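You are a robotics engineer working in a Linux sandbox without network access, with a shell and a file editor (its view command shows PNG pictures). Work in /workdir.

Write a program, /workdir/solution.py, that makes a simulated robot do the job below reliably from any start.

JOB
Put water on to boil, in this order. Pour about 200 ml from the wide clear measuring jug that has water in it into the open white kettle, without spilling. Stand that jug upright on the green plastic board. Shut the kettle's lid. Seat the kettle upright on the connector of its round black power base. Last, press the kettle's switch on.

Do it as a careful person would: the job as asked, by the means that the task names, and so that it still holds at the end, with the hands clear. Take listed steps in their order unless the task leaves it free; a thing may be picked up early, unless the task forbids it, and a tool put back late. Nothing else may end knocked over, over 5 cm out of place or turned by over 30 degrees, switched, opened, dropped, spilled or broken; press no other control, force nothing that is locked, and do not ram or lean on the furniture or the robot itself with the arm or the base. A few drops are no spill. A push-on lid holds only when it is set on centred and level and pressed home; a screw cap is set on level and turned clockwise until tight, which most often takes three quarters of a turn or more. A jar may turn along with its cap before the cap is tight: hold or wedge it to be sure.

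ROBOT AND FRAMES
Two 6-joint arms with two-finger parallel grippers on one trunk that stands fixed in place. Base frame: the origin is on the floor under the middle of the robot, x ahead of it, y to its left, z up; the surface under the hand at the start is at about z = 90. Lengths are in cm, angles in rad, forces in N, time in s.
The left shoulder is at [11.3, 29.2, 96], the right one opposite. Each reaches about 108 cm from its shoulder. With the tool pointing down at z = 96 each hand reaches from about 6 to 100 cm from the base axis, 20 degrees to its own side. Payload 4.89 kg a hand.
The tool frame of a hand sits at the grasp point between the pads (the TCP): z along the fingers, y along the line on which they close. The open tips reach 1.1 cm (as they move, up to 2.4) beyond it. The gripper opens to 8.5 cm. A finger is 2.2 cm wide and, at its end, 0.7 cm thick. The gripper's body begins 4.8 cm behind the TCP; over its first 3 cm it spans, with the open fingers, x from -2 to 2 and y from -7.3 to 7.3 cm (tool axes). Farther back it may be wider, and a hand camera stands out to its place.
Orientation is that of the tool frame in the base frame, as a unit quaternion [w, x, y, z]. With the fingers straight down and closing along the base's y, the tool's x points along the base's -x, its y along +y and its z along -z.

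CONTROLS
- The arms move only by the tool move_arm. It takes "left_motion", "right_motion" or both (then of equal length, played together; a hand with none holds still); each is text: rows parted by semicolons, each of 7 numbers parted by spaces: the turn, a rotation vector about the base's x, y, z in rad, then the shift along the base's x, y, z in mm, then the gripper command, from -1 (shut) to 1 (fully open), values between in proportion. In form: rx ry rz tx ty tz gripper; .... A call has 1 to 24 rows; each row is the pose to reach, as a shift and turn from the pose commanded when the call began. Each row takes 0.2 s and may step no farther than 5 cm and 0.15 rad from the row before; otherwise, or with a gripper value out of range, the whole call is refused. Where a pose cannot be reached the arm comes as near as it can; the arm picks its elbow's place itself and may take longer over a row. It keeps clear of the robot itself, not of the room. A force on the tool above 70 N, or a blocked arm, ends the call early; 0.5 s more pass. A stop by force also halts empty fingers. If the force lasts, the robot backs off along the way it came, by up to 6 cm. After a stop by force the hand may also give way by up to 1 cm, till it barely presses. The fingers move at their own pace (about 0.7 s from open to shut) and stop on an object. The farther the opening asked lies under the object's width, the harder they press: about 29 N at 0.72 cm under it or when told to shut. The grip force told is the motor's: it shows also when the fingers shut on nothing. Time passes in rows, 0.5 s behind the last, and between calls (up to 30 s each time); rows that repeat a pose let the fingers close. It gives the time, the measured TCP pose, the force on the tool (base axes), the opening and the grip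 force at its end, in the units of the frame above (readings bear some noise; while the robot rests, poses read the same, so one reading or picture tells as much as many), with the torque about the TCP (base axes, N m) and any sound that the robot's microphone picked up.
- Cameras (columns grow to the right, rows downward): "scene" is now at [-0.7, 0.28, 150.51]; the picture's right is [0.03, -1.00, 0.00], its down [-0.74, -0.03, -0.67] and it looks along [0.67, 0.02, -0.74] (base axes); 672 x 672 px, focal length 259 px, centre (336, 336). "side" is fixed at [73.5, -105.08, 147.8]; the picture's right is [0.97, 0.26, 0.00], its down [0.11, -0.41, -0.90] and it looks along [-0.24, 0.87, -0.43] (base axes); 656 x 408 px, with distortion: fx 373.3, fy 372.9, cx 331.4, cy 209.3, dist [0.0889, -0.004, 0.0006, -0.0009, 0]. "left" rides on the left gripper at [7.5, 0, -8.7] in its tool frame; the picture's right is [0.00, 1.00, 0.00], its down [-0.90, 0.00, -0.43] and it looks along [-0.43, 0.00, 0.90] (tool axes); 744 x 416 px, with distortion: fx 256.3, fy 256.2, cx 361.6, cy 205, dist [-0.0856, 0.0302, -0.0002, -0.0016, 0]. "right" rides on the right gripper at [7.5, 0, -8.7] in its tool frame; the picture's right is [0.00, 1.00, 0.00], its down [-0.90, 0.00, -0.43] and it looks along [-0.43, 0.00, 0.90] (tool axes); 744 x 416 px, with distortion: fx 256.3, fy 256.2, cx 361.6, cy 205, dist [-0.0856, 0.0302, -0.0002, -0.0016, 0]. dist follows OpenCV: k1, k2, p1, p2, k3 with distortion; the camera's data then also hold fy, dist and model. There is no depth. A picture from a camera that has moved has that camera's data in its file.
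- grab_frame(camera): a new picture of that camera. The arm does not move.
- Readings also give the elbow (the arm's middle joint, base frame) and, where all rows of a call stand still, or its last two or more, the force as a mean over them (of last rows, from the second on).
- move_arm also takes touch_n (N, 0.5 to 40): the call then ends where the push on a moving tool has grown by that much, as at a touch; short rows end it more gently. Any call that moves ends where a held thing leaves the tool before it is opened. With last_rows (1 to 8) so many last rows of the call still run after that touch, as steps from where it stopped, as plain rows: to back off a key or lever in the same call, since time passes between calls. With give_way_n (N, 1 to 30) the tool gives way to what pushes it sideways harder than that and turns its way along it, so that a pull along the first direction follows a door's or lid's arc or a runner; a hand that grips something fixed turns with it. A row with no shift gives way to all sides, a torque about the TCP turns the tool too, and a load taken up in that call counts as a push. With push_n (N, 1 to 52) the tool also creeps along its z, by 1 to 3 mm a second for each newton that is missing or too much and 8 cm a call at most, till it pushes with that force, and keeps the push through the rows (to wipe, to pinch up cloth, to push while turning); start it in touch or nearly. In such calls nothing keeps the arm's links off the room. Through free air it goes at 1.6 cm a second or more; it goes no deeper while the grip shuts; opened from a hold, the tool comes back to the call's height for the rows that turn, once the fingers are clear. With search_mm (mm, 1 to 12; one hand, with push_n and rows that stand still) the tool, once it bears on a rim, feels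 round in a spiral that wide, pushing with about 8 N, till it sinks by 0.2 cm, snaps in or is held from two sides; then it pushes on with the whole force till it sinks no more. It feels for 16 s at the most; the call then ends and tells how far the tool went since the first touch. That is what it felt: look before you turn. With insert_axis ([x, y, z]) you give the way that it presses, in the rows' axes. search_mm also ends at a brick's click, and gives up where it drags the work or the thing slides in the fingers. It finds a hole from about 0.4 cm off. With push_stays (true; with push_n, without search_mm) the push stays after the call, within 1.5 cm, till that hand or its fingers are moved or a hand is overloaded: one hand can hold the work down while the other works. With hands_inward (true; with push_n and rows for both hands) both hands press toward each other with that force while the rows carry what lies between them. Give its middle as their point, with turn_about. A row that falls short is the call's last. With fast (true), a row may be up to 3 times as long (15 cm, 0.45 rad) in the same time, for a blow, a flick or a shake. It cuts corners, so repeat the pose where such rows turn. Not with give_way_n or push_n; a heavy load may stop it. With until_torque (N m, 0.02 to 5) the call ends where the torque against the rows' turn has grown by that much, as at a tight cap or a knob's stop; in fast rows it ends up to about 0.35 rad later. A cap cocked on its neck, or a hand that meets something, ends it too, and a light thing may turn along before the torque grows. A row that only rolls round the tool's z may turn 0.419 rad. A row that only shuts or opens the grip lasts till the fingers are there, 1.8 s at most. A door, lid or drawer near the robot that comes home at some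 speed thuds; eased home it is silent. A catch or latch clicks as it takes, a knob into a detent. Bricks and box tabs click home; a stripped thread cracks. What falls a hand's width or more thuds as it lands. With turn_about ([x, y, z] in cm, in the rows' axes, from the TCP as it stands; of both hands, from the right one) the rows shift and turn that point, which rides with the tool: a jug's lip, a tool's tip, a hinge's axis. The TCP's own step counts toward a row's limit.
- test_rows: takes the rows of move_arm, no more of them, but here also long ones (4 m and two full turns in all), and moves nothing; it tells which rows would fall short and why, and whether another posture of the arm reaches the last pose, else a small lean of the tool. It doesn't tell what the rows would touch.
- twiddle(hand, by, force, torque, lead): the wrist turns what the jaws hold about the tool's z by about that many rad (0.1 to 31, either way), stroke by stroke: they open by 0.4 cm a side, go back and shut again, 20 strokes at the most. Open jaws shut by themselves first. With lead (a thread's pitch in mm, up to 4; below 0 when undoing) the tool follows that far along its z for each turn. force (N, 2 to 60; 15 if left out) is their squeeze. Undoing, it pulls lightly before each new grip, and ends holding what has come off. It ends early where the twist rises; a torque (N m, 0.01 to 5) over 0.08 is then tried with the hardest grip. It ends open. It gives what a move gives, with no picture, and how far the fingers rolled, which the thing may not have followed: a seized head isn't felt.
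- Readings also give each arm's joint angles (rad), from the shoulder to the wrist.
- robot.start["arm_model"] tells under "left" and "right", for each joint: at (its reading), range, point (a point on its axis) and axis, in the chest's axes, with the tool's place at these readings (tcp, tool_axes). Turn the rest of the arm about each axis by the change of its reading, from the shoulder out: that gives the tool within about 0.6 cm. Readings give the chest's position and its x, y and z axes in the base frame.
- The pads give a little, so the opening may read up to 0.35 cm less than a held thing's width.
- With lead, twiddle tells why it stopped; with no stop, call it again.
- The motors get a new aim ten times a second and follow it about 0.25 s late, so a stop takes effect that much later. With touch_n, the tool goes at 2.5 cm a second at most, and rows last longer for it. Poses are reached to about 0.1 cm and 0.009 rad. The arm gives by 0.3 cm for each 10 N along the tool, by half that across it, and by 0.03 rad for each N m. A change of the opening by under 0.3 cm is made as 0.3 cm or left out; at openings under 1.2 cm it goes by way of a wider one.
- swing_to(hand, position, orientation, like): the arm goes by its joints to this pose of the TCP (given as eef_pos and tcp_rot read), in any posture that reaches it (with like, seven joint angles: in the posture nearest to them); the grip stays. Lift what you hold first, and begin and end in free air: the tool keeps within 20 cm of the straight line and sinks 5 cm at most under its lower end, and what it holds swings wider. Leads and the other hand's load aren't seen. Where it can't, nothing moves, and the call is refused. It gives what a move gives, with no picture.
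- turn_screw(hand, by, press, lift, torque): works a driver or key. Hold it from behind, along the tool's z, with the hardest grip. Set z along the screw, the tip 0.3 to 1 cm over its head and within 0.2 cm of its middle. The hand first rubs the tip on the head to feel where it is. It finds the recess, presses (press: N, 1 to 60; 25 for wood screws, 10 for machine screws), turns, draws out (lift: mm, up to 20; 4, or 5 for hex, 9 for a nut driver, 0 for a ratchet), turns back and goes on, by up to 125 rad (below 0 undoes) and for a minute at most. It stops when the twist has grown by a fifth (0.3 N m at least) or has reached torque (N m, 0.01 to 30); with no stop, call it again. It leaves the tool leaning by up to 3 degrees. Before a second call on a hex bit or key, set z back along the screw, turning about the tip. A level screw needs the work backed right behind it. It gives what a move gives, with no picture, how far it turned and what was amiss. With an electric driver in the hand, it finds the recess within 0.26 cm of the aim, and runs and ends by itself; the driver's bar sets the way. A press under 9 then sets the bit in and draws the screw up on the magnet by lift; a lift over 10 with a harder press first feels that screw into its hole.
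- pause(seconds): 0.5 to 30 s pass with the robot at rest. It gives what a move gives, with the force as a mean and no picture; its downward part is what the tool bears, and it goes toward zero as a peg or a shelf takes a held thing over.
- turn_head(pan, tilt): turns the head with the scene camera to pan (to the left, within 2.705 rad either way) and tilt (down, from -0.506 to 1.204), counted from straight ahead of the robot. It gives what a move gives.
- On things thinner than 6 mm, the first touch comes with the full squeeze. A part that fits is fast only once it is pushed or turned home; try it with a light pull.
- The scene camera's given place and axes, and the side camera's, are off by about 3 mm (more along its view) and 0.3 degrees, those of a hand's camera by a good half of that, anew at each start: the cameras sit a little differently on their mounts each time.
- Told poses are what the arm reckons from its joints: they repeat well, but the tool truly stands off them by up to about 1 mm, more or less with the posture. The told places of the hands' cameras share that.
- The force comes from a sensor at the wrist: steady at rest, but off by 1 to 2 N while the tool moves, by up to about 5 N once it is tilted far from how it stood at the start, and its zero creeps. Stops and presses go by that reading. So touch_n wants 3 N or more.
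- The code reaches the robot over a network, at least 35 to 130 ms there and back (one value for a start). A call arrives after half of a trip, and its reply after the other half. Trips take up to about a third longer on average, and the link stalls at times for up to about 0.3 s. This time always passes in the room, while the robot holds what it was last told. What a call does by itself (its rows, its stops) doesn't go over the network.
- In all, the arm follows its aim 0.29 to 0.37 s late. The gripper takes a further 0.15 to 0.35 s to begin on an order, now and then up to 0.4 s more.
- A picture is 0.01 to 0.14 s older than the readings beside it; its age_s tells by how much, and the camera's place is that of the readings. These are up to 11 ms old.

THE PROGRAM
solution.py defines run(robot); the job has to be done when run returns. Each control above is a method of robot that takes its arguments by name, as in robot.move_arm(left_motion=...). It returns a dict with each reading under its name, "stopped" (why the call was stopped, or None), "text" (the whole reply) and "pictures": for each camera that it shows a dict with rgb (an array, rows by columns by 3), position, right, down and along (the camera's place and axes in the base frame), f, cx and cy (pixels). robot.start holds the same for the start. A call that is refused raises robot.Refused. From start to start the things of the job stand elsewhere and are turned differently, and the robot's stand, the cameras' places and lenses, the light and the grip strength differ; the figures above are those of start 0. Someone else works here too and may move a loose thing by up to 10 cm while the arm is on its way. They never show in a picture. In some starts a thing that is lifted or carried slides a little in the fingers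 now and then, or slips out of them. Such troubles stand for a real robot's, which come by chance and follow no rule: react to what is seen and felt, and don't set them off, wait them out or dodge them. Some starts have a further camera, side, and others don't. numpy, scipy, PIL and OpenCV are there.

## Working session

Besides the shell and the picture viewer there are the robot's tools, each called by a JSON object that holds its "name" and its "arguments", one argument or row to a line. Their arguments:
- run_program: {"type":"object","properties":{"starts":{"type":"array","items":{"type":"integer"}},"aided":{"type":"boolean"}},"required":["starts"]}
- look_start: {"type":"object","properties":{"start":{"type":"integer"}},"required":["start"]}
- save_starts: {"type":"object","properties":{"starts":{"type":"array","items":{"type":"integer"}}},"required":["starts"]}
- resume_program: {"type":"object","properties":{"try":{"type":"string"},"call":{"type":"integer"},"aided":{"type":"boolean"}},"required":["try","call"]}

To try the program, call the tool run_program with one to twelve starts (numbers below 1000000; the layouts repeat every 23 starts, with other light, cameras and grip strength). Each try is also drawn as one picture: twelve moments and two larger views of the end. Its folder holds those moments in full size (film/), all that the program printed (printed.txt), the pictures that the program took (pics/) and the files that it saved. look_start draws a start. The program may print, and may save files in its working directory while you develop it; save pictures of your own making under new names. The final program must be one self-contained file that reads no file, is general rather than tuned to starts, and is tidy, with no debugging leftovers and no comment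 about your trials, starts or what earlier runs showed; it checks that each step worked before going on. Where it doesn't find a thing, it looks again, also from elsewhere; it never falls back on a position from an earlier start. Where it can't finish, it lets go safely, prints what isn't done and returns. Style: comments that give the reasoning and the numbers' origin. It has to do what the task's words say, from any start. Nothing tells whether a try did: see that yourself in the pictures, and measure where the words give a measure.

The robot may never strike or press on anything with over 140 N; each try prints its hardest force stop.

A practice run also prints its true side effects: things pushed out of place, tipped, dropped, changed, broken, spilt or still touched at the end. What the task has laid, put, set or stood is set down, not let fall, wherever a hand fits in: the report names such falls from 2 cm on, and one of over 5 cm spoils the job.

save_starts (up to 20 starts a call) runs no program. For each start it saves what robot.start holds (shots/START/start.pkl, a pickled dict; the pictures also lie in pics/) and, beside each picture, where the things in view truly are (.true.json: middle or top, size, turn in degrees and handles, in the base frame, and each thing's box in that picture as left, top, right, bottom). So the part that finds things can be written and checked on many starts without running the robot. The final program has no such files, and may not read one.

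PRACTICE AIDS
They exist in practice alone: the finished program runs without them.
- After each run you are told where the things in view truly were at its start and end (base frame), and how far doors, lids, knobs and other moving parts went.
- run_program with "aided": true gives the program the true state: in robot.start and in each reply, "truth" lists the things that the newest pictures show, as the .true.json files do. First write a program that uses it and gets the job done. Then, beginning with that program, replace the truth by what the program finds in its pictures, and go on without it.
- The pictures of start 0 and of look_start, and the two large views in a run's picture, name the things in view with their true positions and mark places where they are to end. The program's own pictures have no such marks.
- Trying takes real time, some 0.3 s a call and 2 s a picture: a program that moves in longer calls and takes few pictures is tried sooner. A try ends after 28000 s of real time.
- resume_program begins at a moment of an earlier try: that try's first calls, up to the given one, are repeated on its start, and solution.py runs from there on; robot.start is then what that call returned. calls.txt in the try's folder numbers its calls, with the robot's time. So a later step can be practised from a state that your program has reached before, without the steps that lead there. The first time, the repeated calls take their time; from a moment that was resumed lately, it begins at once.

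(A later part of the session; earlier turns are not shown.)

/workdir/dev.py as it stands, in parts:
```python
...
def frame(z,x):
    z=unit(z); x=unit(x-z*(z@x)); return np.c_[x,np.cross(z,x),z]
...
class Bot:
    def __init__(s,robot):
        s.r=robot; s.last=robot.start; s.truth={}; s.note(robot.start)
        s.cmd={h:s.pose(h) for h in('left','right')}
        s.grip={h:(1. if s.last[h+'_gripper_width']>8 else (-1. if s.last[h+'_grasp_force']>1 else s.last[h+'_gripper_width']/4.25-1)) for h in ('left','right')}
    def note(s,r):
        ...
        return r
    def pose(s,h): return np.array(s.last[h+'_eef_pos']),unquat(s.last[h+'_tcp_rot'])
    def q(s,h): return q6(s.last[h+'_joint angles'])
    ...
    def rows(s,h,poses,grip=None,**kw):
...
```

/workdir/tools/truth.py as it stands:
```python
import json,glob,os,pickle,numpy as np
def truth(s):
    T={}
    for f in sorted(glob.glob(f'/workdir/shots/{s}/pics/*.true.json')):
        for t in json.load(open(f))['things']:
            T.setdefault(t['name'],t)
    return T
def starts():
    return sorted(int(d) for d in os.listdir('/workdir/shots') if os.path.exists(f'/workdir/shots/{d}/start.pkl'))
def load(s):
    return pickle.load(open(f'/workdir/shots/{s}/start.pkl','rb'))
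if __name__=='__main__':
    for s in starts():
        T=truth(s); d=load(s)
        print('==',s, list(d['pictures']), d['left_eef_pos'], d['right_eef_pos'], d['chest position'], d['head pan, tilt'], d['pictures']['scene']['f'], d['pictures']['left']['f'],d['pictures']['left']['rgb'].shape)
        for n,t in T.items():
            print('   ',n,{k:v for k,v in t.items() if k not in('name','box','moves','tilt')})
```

```bash
cd /workdir; mkdir -p src; cat > src/a_geometry.py <<'E'
import itertools

import cv2
import numpy as np
from scipy.optimize import least_squares
from scipy.spatial.transform import Rotation

rad = np.radians
UP = np.array([0.0, 0.0, 1.0])
COUNTER = 90.0  # height of the counter top


class Unfinished(Exception):
    """A step cannot be done; the message says why."""


# ---------------------------------------------------------------- poses
# A pose is a 4 x 4 matrix in the base frame (cm); a path is a stack of poses.

def unit(v):
    return v / np.linalg.norm(v, axis=-1, keepdims=True)


def heading(yaw):
    return np.stack([np.cos(yaw), np.sin(yaw), np.zeros_like(yaw, float)], -1)


def wrap(angle):
    return (angle + np.pi) % (2 * np.pi) - np.pi


def pose(at=(0, 0, 0), turn=(0, 0, 0)):
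    """The pose at a point, turned by a rotation vector."""
    T = np.eye(4)
    T[:3, :3] = Rotation.from_rotvec(np.array(turn, float)).as_matrix()
    T[:3, 3] = at
    return T


def upright(at, yaw):
    return pose(at, (0, 0, yaw))


def yaw_of(T):
    return np.arctan2(T[1, 0], T[0, 0])


def tilt_of(T):
    return np.arccos(np.clip(T[2, 2], -1, 1))


def shifted(T, by):
    return pose(by) @ T


def backed(T, by):
    """The tool pose drawn back along its fingers."""
    return T @ pose((0, 0, -by))


def placed(T, points):
    """Points given in the frame T (a pose or a path), in the base frame."""
    return np.asarray(points, float) @ np.swapaxes(T[..., :3, :3], -1, -2) + T[..., None, :3, 3]


def point(T, p):
    return T[:3, :3] @ np.asarray(p, float) + T[:3, 3]


def tool_pose(at, yaw, pitch, roll=0.0):
    """Fingers heading along yaw, pitched down; at roll 0 they close level, the camera on top."""
    h = heading(yaw)
    z = h * np.cos(pitch) - UP * np.sin(pitch)
    x = h * np.sin(pitch) + UP * np.cos(pitch)
    T = pose(at)
    T[:3, :3] = np.c_[x, np.cross(z, x), z]
    return T @ pose(turn=(0, 0, roll))


def turn_between(A, B):
    return Rotation.from_matrix(B[..., :3, :3] @ np.swapaxes(A[..., :3, :3], -1, -2)).as_rotvec()


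def gap(A, B):
    """Distance and angle between two poses."""
    return (np.linalg.norm(B[..., :3, 3] - A[..., :3, 3], axis=-1),
            np.linalg.norm(turn_between(A, B), axis=-1))


def blend(A, B, share):
    T = pose(A[:3, 3] + share * (B[:3, 3] - A[:3, 3]), share * turn_between(A, B))
    T[:3, :3] = T[:3, :3] @ A[:3, :3]
    return T


def line(*poses):
    """The straight path through these poses, in steps fine enough to check for collisions."""
    path = [poses[0]]
    for A, B in zip(poses, poses[1:]):
        distance, angle = gap(A, B)
        n = int(max(distance / 2.5, angle / 0.1)) + 1
        path += [blend(A, B, k / n) for k in range(1, n + 1)]
    return np.array(path)


def level_path(a, yaw_a, b, yaw_b):
    """The path of an upright thing from a to b; the yaws are not wrapped, so they set the way round."""
    n = int(max(np.linalg.norm(b - a) / 2.5, abs(yaw_b - yaw_a) / 0.1)) + 2
    return np.array([upright(a + s * (b - a), yaw_a + s * (yaw_b - yaw_a)) for s in np.linspace(0, 1, n)])


def ring(radius, z, n, start=0.0, end=2 * np.pi):
    return radius * heading(start + (np.arange(n) + 0.5) * (end - start) / n) + z * UP


def balls(a, b, radius, n):
    """A rod from a to b as n balls: rows of x, y, z, radius."""
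    return np.c_[np.linspace(a, b, n), np.full(n, radius)]


E
cat > src/b_arm.py <<'E'
# ---------------------------------------------------------------- the arms
# Link lengths and joint ranges are those of robot.start["arm_model"]. The formulas are for the right
# arm; the left one is its mirror image. Only the posture of the start (elbow up, wrist bent down) is
# used, so that move_arm can play every path and the links go where they were planned to go.
ARM_FOOT = np.array([6.0, -42.0, 96.0])
UPPER_ARM, FOREARM, WRIST_OFFSET, WRIST_LINK, HAND = 42.5, 39.2, 13.4, 10.0, 24.2
# The ranges less a margin; the elbow stays bent and the wrist away from its two singular positions.
JOINT_LOW = np.array([-2.0, -1.55, 0.25, -1.08, 0.35, -3.0])
JOINT_HIGH = np.array([2.0, 1.85, 2.72, 4.69, 2.75, 3.0])
MIRROR = {"right": np.eye(4), "left": np.diag([1.0, -1.0, 1.0, 1.0])}

# The hand camera in the tool frame: columns are the picture's right, its down and the line of sight.
CAMERA = np.array([[0, -0.9029, -0.4297, 7.5], [1, 0, 0, 0], [0, -0.4297, 0.9029, -8.7], [0, 0, 0, 1.0]])

# The hand as balls in the tool frame: wrist and gripper body, knuckles, then the camera on its stalk.
HAND_BALLS = np.vstack([balls((0, 0, -26.2), (0, 0, -9.2), 4.5, 6),
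                        balls((0, -5, -7.5), (0, 5, -7.5), 2.6, 2),
                        balls((8.3, -2, -10.3), (8.3, 2, -10.3), 2.5, 2)])


def forward(hand, q):
    """Tool poses for rows of joint angles, and the links as balls (upper arm first)."""
    u = heading(q[:, 0])
    v = np.cross(UP, u)

    def lean(angle):
        return UP * np.cos(angle)[:, None] + u * np.sin(angle)[:, None]

    pitch = q[:, 1] + q[:, 2] - q[:, 3]
    link = lean(pitch + np.pi / 2)
    elbow = ARM_FOOT + UPPER_ARM * lean(q[:, 1])
    wrist = elbow + FOREARM * lean(q[:, 1] + q[:, 2])
    z = v * np.cos(q[:, 4:5]) - lean(pitch) * np.sin(q[:, 4:5])
    x = -link * np.cos(q[:, 5:6]) - np.cross(z, link) * np.sin(q[:, 5:6])
    T = np.tile(np.eye(4), (len(q), 1, 1))
    T[:, :3] = np.stack([x, np.cross(z, x), z, wrist + WRIST_OFFSET * v + WRIST_LINK * link + HAND * z], -1)
    # The upper arm runs 13.8 cm beside the plane of the forearm; radii as the pictures show them.
    rods = [(ARM_FOOT + 4 * v, ARM_FOOT + 16 * v, 6.3, 3), (ARM_FOOT + 13.8 * v, elbow + 13.8 * v, 5.7, 9),
            (elbow + 2 * v, elbow + 15 * v, 6.0, 3), (elbow + 0.7 * v, wrist + 0.7 * v, 4.5, 9),
            (wrist - 1.3 * v, wrist + WRIST_OFFSET * v, 4.4, 4),
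            (wrist + WRIST_OFFSET * v - link, wrist + WRIST_OFFSET * v + WRIST_LINK * link, 4.4, 3)]
    centres = np.concatenate([np.linspace(a, b, n, axis=1) for a, b, _, n in rods], 1)
    radii = np.concatenate([np.full(n, r) for _, _, r, n in rods])
    return MIRROR[hand] @ T @ MIRROR[hand], centres @ MIRROR[hand][:3, :3], radii


def inverse(hand, path):
    """Joint angles along a path, or None if the arm cannot follow it without a jump."""
    T = MIRROR[hand] @ np.reshape(path, (-1, 4, 4)) @ MIRROR[hand]
    x, z = T[:, :3, 0], T[:, :3, 2]
    w = T[:, :3, 3] - HAND * z - ARM_FOOT
    with np.errstate(invalid="ignore", divide="ignore"):
        pan = np.arctan2(w[:, 1], w[:, 0]) - np.arcsin(WRIST_OFFSET / np.hypot(w[:, 0], w[:, 1]))
        u = heading(pan)
        bend = np.arccos((z * np.cross(UP, u)).sum(1))
        pitch = np.arctan2(-(z * u).sum(1), -z[:, 2])
        link = u * np.cos(pitch)[:, None] - UP * np.sin(pitch)[:, None]
        w = w - WRIST_LINK * link
        out, up = (w * u).sum(1), w[:, 2]
        elbow = np.arccos((out ** 2 + up ** 2 - UPPER_ARM ** 2 - FOREARM ** 2) / (2 * UPPER_ARM * FOREARM))
        lift = np.arctan2(out, up) - np.arctan2(FOREARM * np.sin(elbow), UPPER_ARM + FOREARM * np.cos(elbow))
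        roll = np.arctan2(-(x * np.cross(z, link)).sum(1), -(x * link).sum(1))
        q = np.c_[pan, lift, elbow, wrap(lift + elbow - pitch - 1.8) + 1.8, bend, roll]
        smooth = (np.abs(np.diff(q, axis=0)) < 0.45).all()
        return q if smooth and (q > JOINT_LOW).all() and (q < JOINT_HIGH).all() else None


def finger_balls(opening):
    """Pads and the links behind them, which stand 3.2 cm out from the pads' faces."""
    half = opening / 2
    return np.array([[0, side * (half + out), z, r] for side in (-1, 1)
                     for out, z, r in ((0.4, 1.2, 1.2), (0.5, -0.6, 1.3), (1.7, -3.0, 1.8))])


def arm_balls(hand, q, opening):
    """The whole arm as balls along rows of joint angles: centres and radii."""
    T, centres, radii = forward(hand, q)
    tool = np.vstack([HAND_BALLS, finger_balls(opening)])
    return np.concatenate([centres, placed(T, tool[:, :3])], 1), np.r_[radii, tool[:, 3]]


def camera_pose(eye, target, yaw):
    """The tool pose that puts the camera at eye, looking at target, the picture's top toward yaw."""
    along = unit(target - eye)
    down = -unit(heading(yaw) - along * (along @ heading(yaw)))
    T = pose(eye)
    T[:3, :3] = np.c_[np.cross(down, along), down, along]
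    T = T @ np.linalg.inv(CAMERA)
    T[:3, :3] = Rotation.from_matrix(T[:3, :3]).as_matrix()
    return T


# ---------------------------------------------------------------- obstacles
# An obstacle is a function that gives the distance of points from it (below zero inside).

def box(low, high, frame=np.eye(4)):
    middle, half, back = np.add(high, low) / 2, np.subtract(high, low) / 2, np.linalg.inv(frame)

    def distance(p):
        d = np.abs(p @ back[:3, :3].T + back[:3, 3] - middle) - half
        return np.linalg.norm(np.maximum(d, 0), axis=-1) + np.minimum(d.max(-1), 0)
    return distance


def cone(foot, foot_radius, top_radius, height):
    def distance(p):
        d = p - foot
        out = np.hypot(d[..., 0], d[..., 1]) - np.interp(d[..., 2], (0, height), (foot_radius, top_radius))
        over = d[..., 2] - height
        return np.hypot(np.maximum(out, 0), np.maximum(over, 0)) + np.minimum(np.maximum(out, over), 0)
    return distance


def cluster(centres, radii):
    def distance(p):
        squares = (p ** 2).sum(-1)[..., None] - 2 * p @ centres.T + (centres ** 2).sum(-1)
        return (np.sqrt(np.maximum(squares, 0)) - radii).min(-1)
    return distance


def clearance(obstacles, centres, radii):
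    return min(((distance(centres) - radii).min() for distance in obstacles), default=np.inf)


def arm_clearance(hand, q, opening, obstacles, touched=()):
    """Least distance of the arm from the obstacles and from itself; the fingers may meet `touched`."""
    centres, radii = arm_balls(hand, q, opening)
    fingers = len(finger_balls(0))
    tool = len(HAND_BALLS) + fingers

    def between(a, b):
        return (np.linalg.norm(centres[:, a, None] - centres[:, None, b], axis=-1)
                - radii[a, None] - radii[b]).min()

    # The first four balls are the shoulder, which stays where it is; the forearm ends with the 24th.
    return min(clearance(obstacles, centres[:, 4:], radii[4:]),
               clearance(touched, centres[:, 4:-fingers], radii[4:-fingers]),
               between(slice(-tool, None), slice(0, 24)) + 0.5, between(slice(24, -tool), slice(0, 12)) + 0.5)


def joint_line(*stations):
    return np.vstack([np.linspace(a, b, int(np.abs(b - a).max() / 0.05) + 2)
                      for a, b in zip(stations, stations[1:])])


def plan_way(hand, start, goal, opening, obstacles):
    """Joint angles of a free way between two postures: straight, else over a way point; or None."""
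    ends = min(arm_clearance(hand, q[None], opening, obstacles) for q in (start, goal))
    needed = min(2.5, ends - 0.3)
    lifted = []
    for q in (start, goal):
        T = forward(hand, q[None])[0][0]
        higher = (inverse(hand, shifted(T, (-back, 0, up))) for up, back in ((8, 0), (16, 0), (16, 8), (26, 8)))
        lifted.append([[]] + [[h[0]] for h in higher if h is not None])
    ways = [[start, *a, *b, goal] for a in lifted[0] for b in lifted[1]]
    dice = np.random.default_rng(0)
    for _ in range(300):
        via = np.clip((start + goal) / 2 + dice.normal(0, 0.45, 6), JOINT_LOW + 0.05, JOINT_HIGH - 0.05)
        a, b = (options[dice.integers(len(options))] for options in lifted)
        ways.append([start, *a, via, *b, goal])
    # The two last joints move little mass, so they count for less.
    ways.sort(key=lambda w: np.abs(np.diff(w, axis=0) * (1, 1, 1, 0.7, 0.5, 0.3)).max(1).sum() + 0.1 * len(w))
    for way in ways:
        q = joint_line(*way)
        if all(arm_clearance(hand, part, opening, obstacles) >= needed for part in (q[::6], q)):
            return q
    return None


class Arm:
    """One arm: plays paths and keeps the latest readings."""

    def __init__(self, link, hand):
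        self.link, self.hand = link, hand
        self.opening = min(self.read("gripper_width"), 8.5)

    def read(self, name):
        return self.link.reply[f"{self.hand}_{name}"]

    @property
    def pose(self):
        w, x, y, z = self.read("tcp_rot")
        return pose(self.read("eef_pos"), Rotation.from_quat([x, y, z, w]).as_rotvec())

    @property
    def joints(self):
        return np.delete(self.read("joint angles"), 2)  # the third of the seven readings is a blank

    def body(self):
        centres, radii = arm_balls(self.hand, self.joints[None], self.read("gripper_width"))
        return centres[0], radii

    def play(self, rows, **options):
        """One call of move_arm; rows are (turn, shift) from where the tool stands."""
        grip = self.opening / 4.25 - 1
        text = "; ".join(" ".join(f"{x:.5f}" for x in (*turn, *(10 * np.asarray(shift)), grip))
                         for turn, shift in rows)
        return self.link.call("move_arm", **{f"{self.hand}_motion": text}, **options)

    def grip(self, opening):
        self.opening = opening
        self.play([((0, 0, 0), (0, 0, 0))])
        return self.read("gripper_width")

    def follow(self, path, step=4.0, turn=0.13, **options):
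        """Play a path at up to `step` cm and `turn` rad a row. False if the arm stopped short of its end."""
        distance, angle = gap(path[:-1], path[1:])
        progress = np.r_[0, np.cumsum(np.maximum(distance / step, angle / turn) + 1e-9)]
        # The arm rests between calls, so each call speeds up and slows down over two rows.
        for start, end in itertools.pairwise(np.linspace(0, progress[-1], int(progress[-1] / 21.9) + 2)):
            n = max(int(np.ceil(end - start)) + 2, 3)
            speed = np.minimum(np.minimum(np.arange(1, n + 1), np.arange(n, 0, -1)), 3)
            marks = np.interp(start + (end - start) * np.cumsum(speed) / speed.sum(),
                              progress, np.arange(len(path)))
            here = self.pose
            poses = [blend(path[int(m)], path[min(int(m) + 1, len(path) - 1)], m % 1) for m in marks]
            reply = self.play([(turn_between(here, T), T[:3, 3] - here[:3, 3]) for T in poses], **options)
            distance, angle = gap(self.pose, poses[-1])
            if reply["stopped"] or distance > 0.6 or angle > 0.04:
                return False
        return True

    def go(self, *poses, **options):
        return self.follow(line(self.pose, *poses), **options)


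E
cat > src/c_things.py <<'E'
# ---------------------------------------------------------------- the things
# Shapes were measured in close pictures taken from known camera poses. A thing's frame has its origin
# under its axis, x toward its handle and z up; so both vessels pour toward -x.
JUG_HEIGHT, JUG_RADIUS, JUG_FOOT, JUG_LIP = 14.5, 6.0, 5.0, np.array([-7.0, 0.0, 14.5])
KETTLE_HEIGHT, KETTLE_RADIUS, KETTLE_FOOT = 19.6, 5.9, 7.8
HINGE = np.array([6.05, 0.0, 19.8])
SWITCH_YAW = rad(-60)  # the switch is a lever at the foot, this far round from the handle
SWITCH = 11.3 * heading(SWITCH_YAW) + 2.6 * UP
BASE_RADIUS, BASE_DISH, BASE_HEIGHT, BASE_SEAT = 8.9, 7.7, 2.3, 1.9

JUG_BALLS = np.vstack([np.c_[ring(r, z, 14), np.full(14, 0.5)] for r, z in ((4.6, 0.4), (4.9, 5), (5.2, 9.5), (5.6, 14))]
                      + [balls((-5.2, 0, 11.5), (-6.6, 0, 14.1), 0.5, 3), balls((9.5, 0, 4), (9.5, 0, 13), 1.2, 4)])
KETTLE_BALLS = np.vstack([np.c_[ring(r, z, 16), np.full(16, 0.6)] for r, z in ((7.1, 0.6), (6.7, 7), (6.1, 13), (5.4, 19.5))]
                         + [balls((8.5, 0, 3.9), (11.8, 0, 5), 1.3, 3), balls((12.3, 0, 7), (12.1, 0, 17), 1.3, 4),
                            balls((-7.4, 0, 19), (0, 0, 22), 0.8, 2), [[*(SWITCH - 0.4 * UP), 1.3]]])


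def jug_obstacles(jug):
    return [cone(jug[:3, 3], JUG_FOOT, JUG_RADIUS, JUG_HEIGHT), box((-7, -1.2, 2.8), (10.4, 1.2, 14), jug)]


def kettle_obstacles(kettle, lid_open):
    lid = ((3.6, -6.1, 19.5), (7.8, 6.1, 32)) if lid_open else ((-4, -4, 19), (4, 4, 22.7))
    return [cone(kettle[:3, 3], KETTLE_FOOT + 0.2, KETTLE_RADIUS, KETTLE_HEIGHT), box(*lid, kettle),
            box((-8, -1.5, 17), (0, 1.5, 19.6), kettle), box((0, -1.2, 2.7), (13.6, 1.2, 19.2), kettle),
            box((0, -1.5, 0), (12.8, 1.5, 3), kettle @ upright((0, 0, 0), SWITCH_YAW))]


def kitchen_obstacles(base):
    """The room, in bounds wide enough for any stand of the robot at this counter.

    The front strip of the counter holds only the things of the job. Behind it lie crockery and mugs,
    under 10 cm high; along the wall stand tall things on both sides of a gap with the power base in it.
    """
    x, y = base[:2]
    return [box((22, -200, 0), (200, 200, COUNTER)),
            box((61, -200, 0), (81, 200, COUNTER + 9.8)), box((81, -200, 0), (x - 11, 200, COUNTER + 5.5)),
            box((x - 12, -200, 0), (200, min(y - 14, -5), 122)),  # pitcher and bottles
            box((x - 14, max(y + 14, 30), 0), (200, 200, 128)),  # blender and paper towels
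            box((x + 11, -200, 0), (200, 200, 300)),  # wall
            box((74, 19, 141.5), (200, 200, 300)),  # wall cupboard
            box((30, -200, 0), (200, -68, 128)),  # tap and drying rack
            box((-30, -55, 0), (22, 55, 81)), cone(np.array([-2.0, 0, 0]), 5, 5, 140),  # the robot's deck and neck
            box((-12, -13, 138), (8, 13, 165))]  # its head


def load_clearance(shape, path, obstacles):
    return clearance(obstacles, placed(path, shape[:, :3]), shape[:, 3])


def pour_path(kettle, yaw, tilts, wet):
    """Jug poses for these tilts. From the tilt `wet` on, the lip stays over the kettle's mouth.

    The stream leaves the lip forward by about 1.5 cm, so the lip stands that far short of the middle.
    Below `wet` the jug draws back, as its body would else swing down into the kettle.
    """
    path = []
    for tilt in tilts:
        dry = max(0.0, 1 - tilt / wet)
        low = max(tilt, wet)
        # The jug's underside falls away from the lip, and has to pass over the kettle's spout.
        height = 2.2 + max(0.0, 5.0 / np.tan(low) - 0.8)
        lip = kettle[:3, 3] + (1.5 + 10 * dry) * heading(yaw) + (KETTLE_HEIGHT + height + 2 * dry) * UP
        path.append(upright(lip, yaw) @ pose(turn=(0, -tilt, 0)) @ pose(-JUG_LIP))
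    return np.array(path)


E
cat > build.sh <<'E'
#!/bin/bash
cd /workdir; cat src/[a-z]_*.py > job.py
E
chmod +x build.sh; ./build.sh
cat > devlib.py <<'E'
from job import *
import time
np.set_printoptions(precision=2,suppress=True,linewidth=200)
def true_pose(T,name):
    t=T[name]; c=np.array(t['centre'],float)
    d=np.array(t['handles'][0])-c; y=np.arctan2(d[1],d[0])
    off,dz,hr,zc=(1.55,.75,8.0,7.25) if 'jug' in name else (3.1,1.5,9.36,9.8)
    a=np.arcsin(d[2]/np.linalg.norm(d))-np.arctan2(dz,hr) if t['tilt'] else 0
    return upright(c,y)@pose(turn=(0,-a,0))@pose((-off,0,-zc))
class DevLink:
    def __init__(s,robot):
        s.robot=robot; s.reply=robot.start; s.T={}; s.note(robot.start)
    def note(s,r):
        for t in r.get('truth') or []: s.T[t['name']]=t
    def call(s,name,**kw):
        r=getattr(s.robot,name)(**kw); s.note(r)
        if 'left_eef_pos' in r: s.reply=r
        if r['stopped']: print('   stopped:',r['stopped'])
        if r.get('heard'): print('   heard:',r['heard'])
        return r
    def look(s,c): return s.call('grab_frame',camera=c)['pictures'][c]
def travel(arm,T,obs,other=None):
    if other: obs=obs+[cluster(*other.body())]
    q=inverse(arm.hand,T); assert q is not None,'no ik'
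    w=plan_way(arm.hand,arm.joints,q[0],max(arm.opening,arm.read('gripper_width')),obs); assert w is not None,'no way'
    ok=arm.follow(forward(arm.hand,w)[0])
    if not ok: print('travel fell short',gap(arm.pose,T),arm.link.reply['text'][-300:])
    return ok
E
cat > /tmp/t.py <<'E'
import sys; sys.path[:0]=['/workdir','/workdir/tools']
from devlib import *; from truth import *
d=load(0); T=truth(0)
for h in('left','right'):
    q=np.delete(d[h+'_joint angles'],2); P=forward(h,q[None])[0]; print(P[0][:3,3],d[h+'_eef_pos'],inverse(h,P)-q, arm_clearance(h,q[None],8.5,[]))
jug=true_pose(T,'measuring jug'); ket=true_pose(T,'kettle'); obs=kitchen_obstacles(T['kettle base']['centre'])+kettle_obstacles(ket,True)
for name,G in (('A',tool_pose((7.9,0,12.6),np.pi,rad(55))),('B',tool_pose((7.9,0,11.6),np.pi/2,np.pi/2)),('B2',tool_pose((7.9,0,11.6),-np.pi/2,np.pi/2))):
    q=inverse('left',jug@G); print(name,q,q is not None and arm_clearance('left',q,5,obs,jug_obstacles(jug)))
    for y in range(-180,180,20):
        P=pour_path(ket,rad(y),rad(np.arange(0,81,4)),rad(52)); q=inverse('left',P@G)
        if q is not None:
            c=arm_clearance('left',q,3,obs),load_clearance(JUG_BALLS,P,obs)
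            if min(c)>-1: print('  ',y,np.round(c,1),q[0],q[-1])
E
python3 /tmp/t.py
```

```text
[ 38.35  40.85 130.58] [38.34, 40.86, 130.6] [[-0. -0.  0.  0.  0. -0.]] 7.724757544594517
[ 38.73  -1.31 133.71] [38.79, -1.32, 133.69] [[ 0.  0. -0. -0.  0.  0.]] 7.724757544594514
A [[ 0.85  0.51  1.21  1.21  1.92 -0.54]] 0.05678055331729581
   -120 [2.9 0.9] [ 0.81 -0.06  1.67  1.42  2.15 -1.23] [-0.32  0.01  1.28  0.65  1.08 -2.58]
   -100 [3.1 2.1] [ 0.7   0.22  1.33  1.21  2.09 -0.95] [-0.37 -0.1   1.43  0.84  0.92 -2.28]
   -80 [3.1 2.1] [ 0.57  0.48  0.96  0.99  2.01 -0.73] [-0.41 -0.23  1.59  1.13  0.81 -1.9 ]
   -60 [3.1 2.1] [ 0.42  0.75  0.5   0.73  1.91 -0.53] [-0.42 -0.34  1.75  1.52  0.79 -1.42]
B [[ 0.7   0.2   1.68  1.88  1.57 -2.35]] 2.0000000000000084
   -40 [-0.1  2.1] [ 0.18  0.41  1.07  1.49  1.57 -2.09] [-0.56 -0.36  2.3   2.98  0.35 -2.07]
B2 [[0.7  0.2  1.68 1.88 1.57 0.79]] 2.0000000000000084
   -120 [0.2 0.9] [ 0.49 -0.21  1.76  1.55  1.57 -0.03] [-0.39  0.2   1.32  0.16  0.93 -1.44]
   -100 [-0.1  2.1] [ 0.47 -0.    1.58  1.58  1.57  0.29] [-0.48  0.05  1.48  0.24  0.68 -1.35]
   -80 [-0.3  2.1] [0.39 0.17 1.39 1.56 1.57 0.57] [-0.55 -0.13  1.67  0.42  0.41 -1.16]
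   -40 [-0.1  2.1] [0.18 0.41 1.07 1.49 1.57 1.05] [-0.56 -0.36  2.3   2.98  0.35  1.07]
```

```bash
cd /workdir; cat > solution.py <<'E'
import sys; sys.path.insert(0,'/workdir')
from devlib import *
def run(robot):
    L=DevLink(robot); T=L.T; a=Arm(L,'left'); o=Arm(L,'right')
    ket=true_pose(T,'kettle'); room=kitchen_obstacles(T['kettle base']['centre'])+kettle_obstacles(ket,True)
    def st(tag,pic=None):
        if pic: L.look(pic)
        J=true_pose(T,'measuring jug'); G=np.linalg.inv(J)@a.pose
        print(tag,L.reply['time'],'tilt',round(np.degrees(tilt_of(J)),1),T['measuring jug']['tilt'],'tcp in jug',G[:3,3],'z',G[:3,2],a.read('gripper_width'),a.read('grasp_force'),a.read('contact_force'))
    jug=true_pose(T,'measuring jug')
    for eye,yaw in (((-9,-14,32),1.0),((8,-14,30),2.0)):
        travel(o,camera_pose(jug[:3,3]+eye,jug[:3,3]+UP*8,yaw),room+jug_obstacles(jug),a); L.look('right')
    travel(o,camera_pose(np.array([62,-10,132.]),np.array([48,25,112.]),1.9),room+jug_obstacles(jug),a)
    def trial(G,op,yaw,amax):
        jug=true_pose(T,'measuring jug'); g=jug@G
        a.grip(op); travel(a,backed(g,9),room+jug_obstacles(jug),o); st('pre','left')
        a.go(g,step=1,touch_n=5); st('at'); a.grip(0); st('shut','left')
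        a.go(shifted(g,3*UP),step=.7); st('lift'); st('lift','left')
        P=pour_path(ket,yaw,rad(np.arange(0,amax+1,2)),rad(54))
        p0=jug[:3,3]; y0=yaw_of(jug)
        a.follow(level_path(p0+3*UP,y0,P[0][:3,3],yaw)@G,step=2,turn=.08); st('there','right')
        a.follow(P[:16]@G,step=2,turn=.06); st(30,'right'); a.follow(P[15:29]@G,step=2,turn=.05); st(56,'right')
        for i in range(28,len(P)-2,2):
            a.follow(P[i:i+3]@G,turn=.006); st(2*i+4,'right')
        L.call('pause',seconds=8); st('held','left'); L.look('scene')
        a.follow(P[::-1]@G,step=2,turn=.06); st('back','right'); L.look('left')
        a.follow(level_path(P[0][:3,3],yaw,p0+3*UP,y0)@G,step=2,turn=.08); a.go(g,step=.4); st('down')
        a.grip(op); a.go(backed(g,9),step=2); st('off','left')
    trial(tool_pose((7.9,0,12.6),np.pi,rad(55)),4.5,rad(-80),60)
    trial(tool_pose((7.9,0,11.6),-np.pi/2,np.pi/2),7.5,rad(-110),76)
    jug=true_pose(T,'measuring jug')
    travel(a,tool_pose((40,50,135),np.pi,np.pi/2),room+jug_obstacles(jug),o)
    for eye,yaw in (((-9,-14,32),1.0),((8,-14,30),2.0)):
        travel(o,camera_pose(jug[:3,3]+eye,jug[:3,3]+UP*8,yaw),room+jug_obstacles(jug),a); L.look('right')
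E
cat > /tmp/t.py <<'E'
import sys; sys.path[:0]=['/workdir','/workdir/tools']
from devlib import *
for e,t,y in (((30,-10.4,122),(39,3.6,98),1.0),((47,-10.4,120),(39,3.6,98),2.0),((62,-10,132),(48,25,112),1.9)):
    P=camera_pose(np.array(e,float),np.array(t,float),y); print(P[:3,3],inverse('right',P))
E
python3 /tmp/t.py
```

```text
[ 32.07  -7.19 111.17] [[ 0.23 -0.6   2.58  2.88  0.92  2.69]]
[ 44.66  -6.99 109.28] [[0.05 0.08 1.79 1.23 0.63 0.9 ]]
[ 58.58  -2.35 124.14] None
```

```bash
cd /workdir; sed -i 's/(((-9,-14,32),1.0),((8,-14,30),2.0))/(((-9,-14,34),1.0-np.pi),((8,-16,30),2.0-np.pi))/; s/np.array(\[48,25,112.\]),1.9)/np.array([48,25,112.]),1.9-np.pi)/' solution.py
cat > /tmp/t.py <<'E'
import sys; sys.path[:0]=['/workdir','/workdir/tools']
from devlib import *
for e,t,y in (((30,-10.4,124),(39,3.6,98),1.0),((47,-12.4,120),(39,3.6,98),2.0),((62,-10,132),(48,25,112),1.9)):
    P=camera_pose(np.array(e,float),np.array(t,float),y-np.pi); print(P[:3,3],inverse('right',P))
E
python3 /tmp/t.py
```

```text
[ 34.61  -3.23 116.3 ] [[ 0.63 -0.14  1.68  1.66  1.53 -0.37]]
[ 42.94  -3.98 113.32] [[ 0.43  0.02  1.58  1.58  1.33 -1.57]]
[ 58.15   0.52 129.47] [[ 0.26  0.45  0.7   1.    0.94 -1.65]]
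```

{"name": "run_program", "arguments": {
  "starts": [0],
  "aided": true
}}

```text
start 0: the program crashed; ended at 10 s after 6 calls; force stops 0; side effects: none; picture: runs/006_start0/film.png
truly, at the start (base frame, cm): measuring jug middle [39.3, 2.1, 97.2], turned -85.0 degrees; kettle middle [47.4, 36.9, 99.8], turned 110.0 degrees; plastic board middle [44.0, -36.7, 90.5], turned -93.0 degrees; kettle lid middle [46.6, 38.9, 115.6], turned to 81.8 degrees (shut 0.0, open 82.0); kettle base middle [98.9, 17.9, 91.1], turned 24.0 degrees; kettle switch middle [55.6, 42.4, 92.2], turned to 0.0 degrees (shut 0.0, open 14.0)
truly, at the end (base frame, cm): measuring jug middle [39.3, 2.1, 97.2], turned -85.0 degrees; kettle middle [47.4, 36.9, 99.8], turned 110.0 degrees; plastic board middle [44.0, -36.7, 90.5], turned -93.0 degrees; kettle lid middle [46.6, 38.9, 115.6], turned to 81.8 degrees (shut 0.0, open 82.0); kettle base middle [98.9, 17.9, 91.1], turned 24.0 degrees; kettle switch middle [55.6, 42.4, 92.2], turned to 0.0 degrees (shut 0.0, open 14.0); porridge bowl middle [70.5, -6.5, 93.4], turned -90.0 degrees; used fork middle [70.0, 6.0, 91.1], turned -6.0 degrees; greasy spoon middle [70.0, 11.0, 90.9], turned 3.0 degrees; mug of coffee middle [69.0, 21.5, 94.7], turned -120.0 degrees
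truly, parts that move: kettle lid turns from 0 (shut) to 82 (open) degrees: 81.8 at the start, 81.8 to 81.8 on the way, 81.8 at the end; kettle switch turns from 0 (shut) to 14 (open) degrees: 0 at the start, 0 to 0 on the way, 0 at the end
Traceback (most recent call last):
  File "solution.py", line 29, in run
    trial(tool_pose((7.9,0,12.6),np.pi,rad(55)),4.5,rad(-80),60)
    ~~~~~^^^^^^^^^^^^^^^^^^^^^^^^^^^^^^^^^^^^^^^^^^^^^^^^^^^^^^^
  File "solution.py", line 16, in trial
    a.grip(op); travel(a,backed(g,9),room+jug_obstacles(jug),o); st('pre','left')
                ~~~~~~^^^^^^^^^^^^^^^^^^^^^^^^^^^^^^^^^^^^^^^^^
  File "/workdir/devlib.py", line 25, in travel
    w=plan_way(arm.hand,arm.joints,q[0],max(arm.opening,arm.read('gripper_width')),obs); assert w is not None,'no way'
                                                                                                ^^^^^^^^^^^^^
AssertionError: no way
```

```bash
cd /workdir; cat $(ls -d runs/* | tail -1)/printed.txt | cut -c1-160 | head -24
```

```text
Traceback (most recent call last):
  File "solution.py", line 29, in run
    trial(tool_pose((7.9,0,12.6),np.pi,rad(55)),4.5,rad(-80),60)
    ~~~~~^^^^^^^^^^^^^^^^^^^^^^^^^^^^^^^^^^^^^^^^^^^^^^^^^^^^^^^
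  File "solution.py", line 16, in trial
    a.grip(op); travel(a,backed(g,9),room+jug_obstacles(jug),o); st('pre','left')
                ~~~~~~^^^^^^^^^^^^^^^^^^^^^^^^^^^^^^^^^^^^^^^^^
  File "/workdir/devlib.py", line 25, in travel
    w=plan_way(arm.hand,arm.joints,q[0],max(arm.opening,arm.read('gripper_width')),obs); assert w is not None,'no way'
                                                                                                ^^^^^^^^^^^^^
AssertionError: no way
```

```bash
cd /workdir; cat > tools/mock.py <<'E'
"""Kinematic stand-in for the robot: only checks that plans exist and rows are legal."""
import sys,copy; sys.path[:0]=['/workdir','/workdir/tools']
from job import *
import truth as TR
class Mock:
    class Refused(Exception): pass
    def __init__(s,start):
        s.start=TR.load(start); s.T=TR.truth(start); s.start['truth']=list(s.T.values()); s.r={k:v for k,v in s.start.items() if k!='pictures'}; s.n=0
        s.P={h:forward(h,np.delete(s.r[h+'_joint angles'],2)[None])[0][0] for h in('left','right')}
    def reply(s,dt):
        s.n+=1; s.r=dict(s.r); s.r['time']=round(s.r['time']+dt,1); s.r['pictures']={}; return s.r
    def move_arm(s,left_motion=None,right_motion=None,**kw):
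        h='left' if left_motion else 'right'
        rows=np.array([[float(x) for x in r.split()] for r in (left_motion or right_motion).split(';')]); assert len(rows)<=24
        P0=s.P[h]; path=[P0]
        for r in rows:
            T=pose(P0[:3,3]+r[3:6]/10,r[:3]); T[:3,:3]=T[:3,:3]@P0[:3,:3]; path.append(T)
        path=np.array(path); d,a=gap(path[:-1],path[1:]); assert d.max()<=5 and a.max()<=.15,(d.max(),a.max())
        q=inverse(h,path[-1]); 
        if q is None: print('MOCK: unreachable',path[-1][:3,3]); q=np.delete(s.r[h+'_joint angles'],2)[None]
        r=s.reply(.2*len(rows)+.5); s.P[h]=path[-1]; x,y,z,w=Rotation.from_matrix(path[-1][:3,:3]).as_quat()
        r[h+'_eef_pos']=list(path[-1][:3,3]); r[h+'_tcp_rot']=[w,x,y,z]; r[h+'_joint angles']=list(np.insert(q[0],2,0)); r[h+'_gripper_width']=(rows[-1,6]+1)*4.25
        return r
    def grab_frame(s,camera):
        r=s.reply(.1); r['pictures']={camera:s.start['pictures'][camera]}; return r
    def pause(s,seconds): return s.reply(seconds)
    def turn_head(s,pan,tilt): return s.reply(1)
if __name__=='__main__':
    import runpy
    m=Mock(int(sys.argv[1])); runpy.run_path('/workdir/solution.py')['run'](m); print('mock calls',m.n,'time',m.r['time'])
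E
python3 - <<'E'
s=open('/workdir/solution.py').read()
s=s.replace("""    travel(o,camera_pose(np.array([62,-10,132.]),np.array([48,25,112.]),1.9-np.pi),room+jug_obstacles(jug),a)
""","""    park=tool_pose((36,-55,132),np.pi,np.pi/2); travel(o,park,room+jug_obstacles(jug),a)
""")
s=s.replace("""turn=.08); st('there','right')""","""turn=.08)
        travel(o,camera_pose(np.array([26,-6,128.]),np.array([48,25,114.]),.95-np.pi),room+jug_obstacles(P[0]),a); st('there','right')""")
s=s.replace("""st('back','right'); L.look('left')""","""st('back','right'); L.look('left'); travel(o,park,room+jug_obstacles(P[0]),a)""")
open('/workdir/solution.py','w').write(s)
E
python3 tools/mock.py 0 | tail -3
```

```text
down 131.4 tilt 0.0 0 tcp in jug [ 7.9  0.  11.6] z [ 0. -0. -1.] 0.0 0.0 [0.0, 0.0, 0.0]
off 134.1 tilt 0.0 0 tcp in jug [ 7.9  0.  20.6] z [ 0. -0. -1.] 7.5000175 0.0 [0.0, 0.0, 0.0]
mock calls 78 time 145.0
```

{"name": "run_program", "arguments": {
  "starts": [0],
  "aided": true
}}

```text
start 0: the program ran to its end; ended at 163 s after 77 calls; force stops 0; side effects: none; picture: runs/007_start0/film.png
truly, at the start (base frame, cm): measuring jug middle [39.3, 2.1, 97.2], turned -85.0 degrees; kettle middle [47.4, 36.9, 99.8], turned 110.0 degrees; plastic board middle [44.0, -36.7, 90.5], turned -93.0 degrees; kettle lid middle [46.6, 38.9, 115.6], turned to 81.8 degrees (shut 0.0, open 82.0); kettle base middle [98.9, 17.9, 91.1], turned 24.0 degrees; kettle switch middle [55.6, 42.4, 92.2], turned to 0.0 degrees (shut 0.0, open 14.0)
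truly, at the end (base frame, cm): measuring jug middle [39.4, 1.8, 97.2], turned -85.0 degrees; kettle middle [47.4, 36.9, 99.8], turned 110.0 degrees; plastic board middle [44.0, -36.7, 90.5], turned -93.0 degrees; kettle lid middle [46.6, 38.9, 115.6], turned to 81.8 degrees (shut 0.0, open 82.0); kettle base middle [98.9, 17.9, 91.1], turned 24.0 degrees; porridge bowl middle [70.5, -6.5, 93.4], turned -90.0 degrees; used fork middle [70.0, 6.0, 91.1], turned -6.0 degrees; greasy spoon middle [70.0, 11.0, 90.9], turned 3.0 degrees; mug of coffee middle [69.0, 21.5, 94.7], turned -120.0 degrees; used side plate middle [73.0, -27.0, 91.0], turned -90.0 degrees
truly, parts that move: kettle lid turns from 0 (shut) to 82 (open) degrees: 81.8 at the start, 81.8 to 81.8 on the way, 81.8 at the end; kettle switch turns from 0 (shut) to 14 (open) degrees: 0 at the start, 0 to 0 on the way, 0 at the end; top drawer slides from 0 (shut) to 420 (open) mm: 0 at the start, 0 to 0 on the way, 0 at the end; dial turns from 0 (shut) to 355 (open) degrees: 0 at the start, 0 to 0 on the way, 0 at the end
[ 8.05  0.   12.53] z [-0.59 -0.   -0.81] 2.12 28.5 [-0.8, 0.7, -4.1]
30 36.3 tilt 31.1 31 tcp in jug [ 8.04  0.05 12.56] z [-0.59  0.   -0.81] 2.12 28.6 [-0.1, -0.2, -3.8]
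56 39.5 tilt 57.7 58 tcp in jug [ 8.04  0.03 12.56] z [-0.6  -0.01 -0.8 ] 2.12 28.6 [0.2, 0.3, -4.2]
60 43.2 tilt 61.5 62 tcp in jug [ 8.    0.06 12.59] z [-0.6  -0.01 -0.8 ] 2.16 28.4 [0.7, 0.1, -4.0]
held 51.9 tilt 61.5 61 tcp in jug [ 7.99  0.06 12.58] z [-0.6  -0.01 -0.8 ] 2.16 28.9 [0.7, 0.0, -3.5]
back 56.8 tilt 1.7 2 tcp in jug [ 7.95 -0.05 12.66] z [-0.59  0.   -0.81] 2.16 29.0 [-0.4, 0.7, -3.7]
down 67.9 tilt 1.0 1 tcp in jug [ 8.05 -0.04 12.58] z [-0.6  0.  -0.8] 2.16 29.0 [-0.7, -1.6, 2.7]
off 72.0 tilt 0.0 0 tcp in jug [12.84  0.03 19.73] z [-0.56  0.   -0.83] 4.53 0.1 [-0.2, -0.1, -0.6]
pre 78.8 tilt 0.0 0 tcp in jug [ 7.92 -0.03 20.59] z [ 0.  0. -1.] 7.52 0.0 [0.7, 0.4, 0.2]
at 83.4 tilt 0.0 0 tcp in jug [ 7.95  0.   11.61] z [ 0.  0. -1.] 7.52 0.0 [0.2, 0.3, 1.2]
shut 85.6 tilt 1.1 1 tcp in jug [ 7.73  0.02 11.66] z [ 0.02  0.   -1.  ] 4.97 28.3 [0.1, 1.0, 0.5]
lift 87.8 tilt 1.0 1 tcp in jug [ 7.71  0.02 11.74] z [-0.02 -0.   -1.  ] 4.88 26.7 [-0.4, 0.4, -4.3]
lift 87.8 tilt 1.0 1 tcp in jug [ 7.71  0.02 11.74] z [-0.02 -0.   -1.  ] 4.88 26.7 [-0.4, 0.4, -4.3]
there 95.7 tilt 5.3 5 tcp in jug [ 7.95  0.04 12.89] z [-0.09 -0.   -1.  ] 4.88 26.2 [-0.2, 0.3, -4.4]
30 98.7 tilt 34.2 35 tcp in jug [ 7.95  0.03 12.92] z [-0.08  0.   -1.  ] 4.88 25.4 [-0.1, -0.8, -3.6]
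56 102.0 tilt 60.5 61 tcp in jug [ 7.91 -0.07 12.96] z [-0.08  0.02 -1.  ] 4.83 25.1 [0.4, -2.3, -3.3]
60 105.6 tilt 64.5 64 tcp in jug [ 7.94 -0.04 12.89] z [-0.08  0.02 -1.  ] 4.83 25.1 [0.3, -2.5, -3.5]
64 109.2 tilt 68.4 69 tcp in jug [ 7.82 -0.03 12.95] z [-0.07  0.01 -1.  ] 4.83 24.4 [0.8, -2.7, -2.2]
68 112.8 tilt 72.4 73 tcp in jug [ 7.91 -0.06 12.88] z [-0.08  0.01 -1.  ] 4.83 24.4 [0.4, -3.0, -1.8]
72 116.5 tilt 76.2 77 tcp in jug [ 7.82 -0.01 12.95] z [-0.08 -0.   -1.  ] 4.83 25.2 [0.7, -2.7, -1.9]
76 120.1 tilt 80.1 80 tcp in jug [ 7.87  0.1  12.94] z [-0.08 -0.02 -1.  ] 4.83 24.6 [1.2, -3.4, -0.8]
held 128.8 tilt 80.1 80 tcp in jug [ 7.88  0.1  12.94] z [-0.08 -0.02 -1.  ] 4.83 24.6 [1.2, -3.2, -1.0]
back 136.0 tilt 3.9 4 tcp in jug [ 7.84 -0.01 12.95] z [-0.07 -0.   -1.  ] 4.83 24.2 [0.0, 0.9, -1.0]
down 146.7 tilt 1.1 1 tcp in jug [ 7.74 -0.02 12.76] z [ 0.01  0.01 -1.  ] 4.88 25.6 [0.3, -3.7, 25.1]
off 151.1 tilt 0.0 0 tcp in jug [ 7.53 -0.17 19.45] z [-0.   -0.01 -1.  ] 7.52 0.0 [0.4, 0.2, 0.3]
```

```bash
cd /workdir; cat $(ls -d runs/* | tail -1)/printed.txt | cut -c1-130 | head -22
```

```text
pre 16.6 tilt 0.0 0 tcp in jug [13.01 -0.03 19.97] z [-0.58 -0.   -0.82] 4.53 0.0 [-0.8, 0.6, 0.1]
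at 21.2 tilt 0.0 0 tcp in jug [ 7.96  0.06 12.6 ] z [-0.58  0.   -0.82] 4.53 0.1 [-0.2, 0.6, 0.5]
shut 22.8 tilt 0.0 0 tcp in jug [ 7.97 -0.03 12.59] z [-0.57  0.01 -0.82] 2.16 28.7 [0.3, 0.6, 0.6]
lift 25.0 tilt 1.0 1 tcp in jug [ 8.01  0.01 12.59] z [-0.58  0.   -0.81] 2.12 28.6 [-0.6, 0.4, -4.9]
lift 25.0 tilt 1.0 1 tcp in jug [ 8.01  0.01 12.59] z [-0.58  0.   -0.81] 2.12 28.6 [-0.6, 0.4, -4.9]
there 33.2 tilt 1.0 1 tcp in jug [ 8.05  0.   12.53] z [-0.59 -0.   -0.81] 2.12 28.5 [-0.8, 0.7, -4.1]
30 36.3 tilt 31.1 31 tcp in jug [ 8.04  0.05 12.56] z [-0.59  0.   -0.81] 2.12 28.6 [-0.1, -0.2, -3.8]
56 39.5 tilt 57.7 58 tcp in jug [ 8.04  0.03 12.56] z [-0.6  -0.01 -0.8 ] 2.12 28.6 [0.2, 0.3, -4.2]
60 43.2 tilt 61.5 62 tcp in jug [ 8.    0.06 12.59] z [-0.6  -0.01 -0.8 ] 2.16 28.4 [0.7, 0.1, -4.0]
held 51.9 tilt 61.5 61 tcp in jug [ 7.99  0.06 12.58] z [-0.6  -0.01 -0.8 ] 2.16 28.9 [0.7, 0.0, -3.5]
back 56.8 tilt 1.7 2 tcp in jug [ 7.95 -0.05 12.66] z [-0.59  0.   -0.81] 2.16 29.0 [-0.4, 0.7, -3.7]
down 67.9 tilt 1.0 1 tcp in jug [ 8.05 -0.04 12.58] z [-0.6  0.  -0.8] 2.16 29.0 [-0.7, -1.6, 2.7]
off 72.0 tilt 0.0 0 tcp in jug [12.84  0.03 19.73] z [-0.56  0.   -0.83] 4.53 0.1 [-0.2, -0.1, -0.6]
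pre 78.8 tilt 0.0 0 tcp in jug [ 7.92 -0.03 20.59] z [ 0.  0. -1.] 7.52 0.0 [0.7, 0.4, 0.2]
at 83.4 tilt 0.0 0 tcp in jug [ 7.95  0.   11.61] z [ 0.  0. -1.] 7.52 0.0 [0.2, 0.3, 1.2]
shut 85.6 tilt 1.1 1 tcp in jug [ 7.73  0.02 11.66] z [ 0.02  0.   -1.  ] 4.97 28.3 [0.1, 1.0, 0.5]
lift 87.8 tilt 1.0 1 tcp in jug [ 7.71  0.02 11.74] z [-0.02 -0.   -1.  ] 4.88 26.7 [-0.4, 0.4, -4.3]
lift 87.8 tilt 1.0 1 tcp in jug [ 7.71  0.02 11.74] z [-0.02 -0.   -1.  ] 4.88 26.7 [-0.4, 0.4, -4.3]
there 95.7 tilt 5.3 5 tcp in jug [ 7.95  0.04 12.89] z [-0.09 -0.   -1.  ] 4.88 26.2 [-0.2, 0.3, -4.4]
30 98.7 tilt 34.2 35 tcp in jug [ 7.95  0.03 12.92] z [-0.08  0.   -1.  ] 4.88 25.4 [-0.1, -0.8, -3.6]
56 102.0 tilt 60.5 61 tcp in jug [ 7.91 -0.07 12.96] z [-0.08  0.02 -1.  ] 4.83 25.1 [0.4, -2.3, -3.3]
60 105.6 tilt 64.5 64 tcp in jug [ 7.94 -0.04 12.89] z [-0.08  0.02 -1.  ] 4.83 25.1 [0.3, -2.5, -3.5]
```

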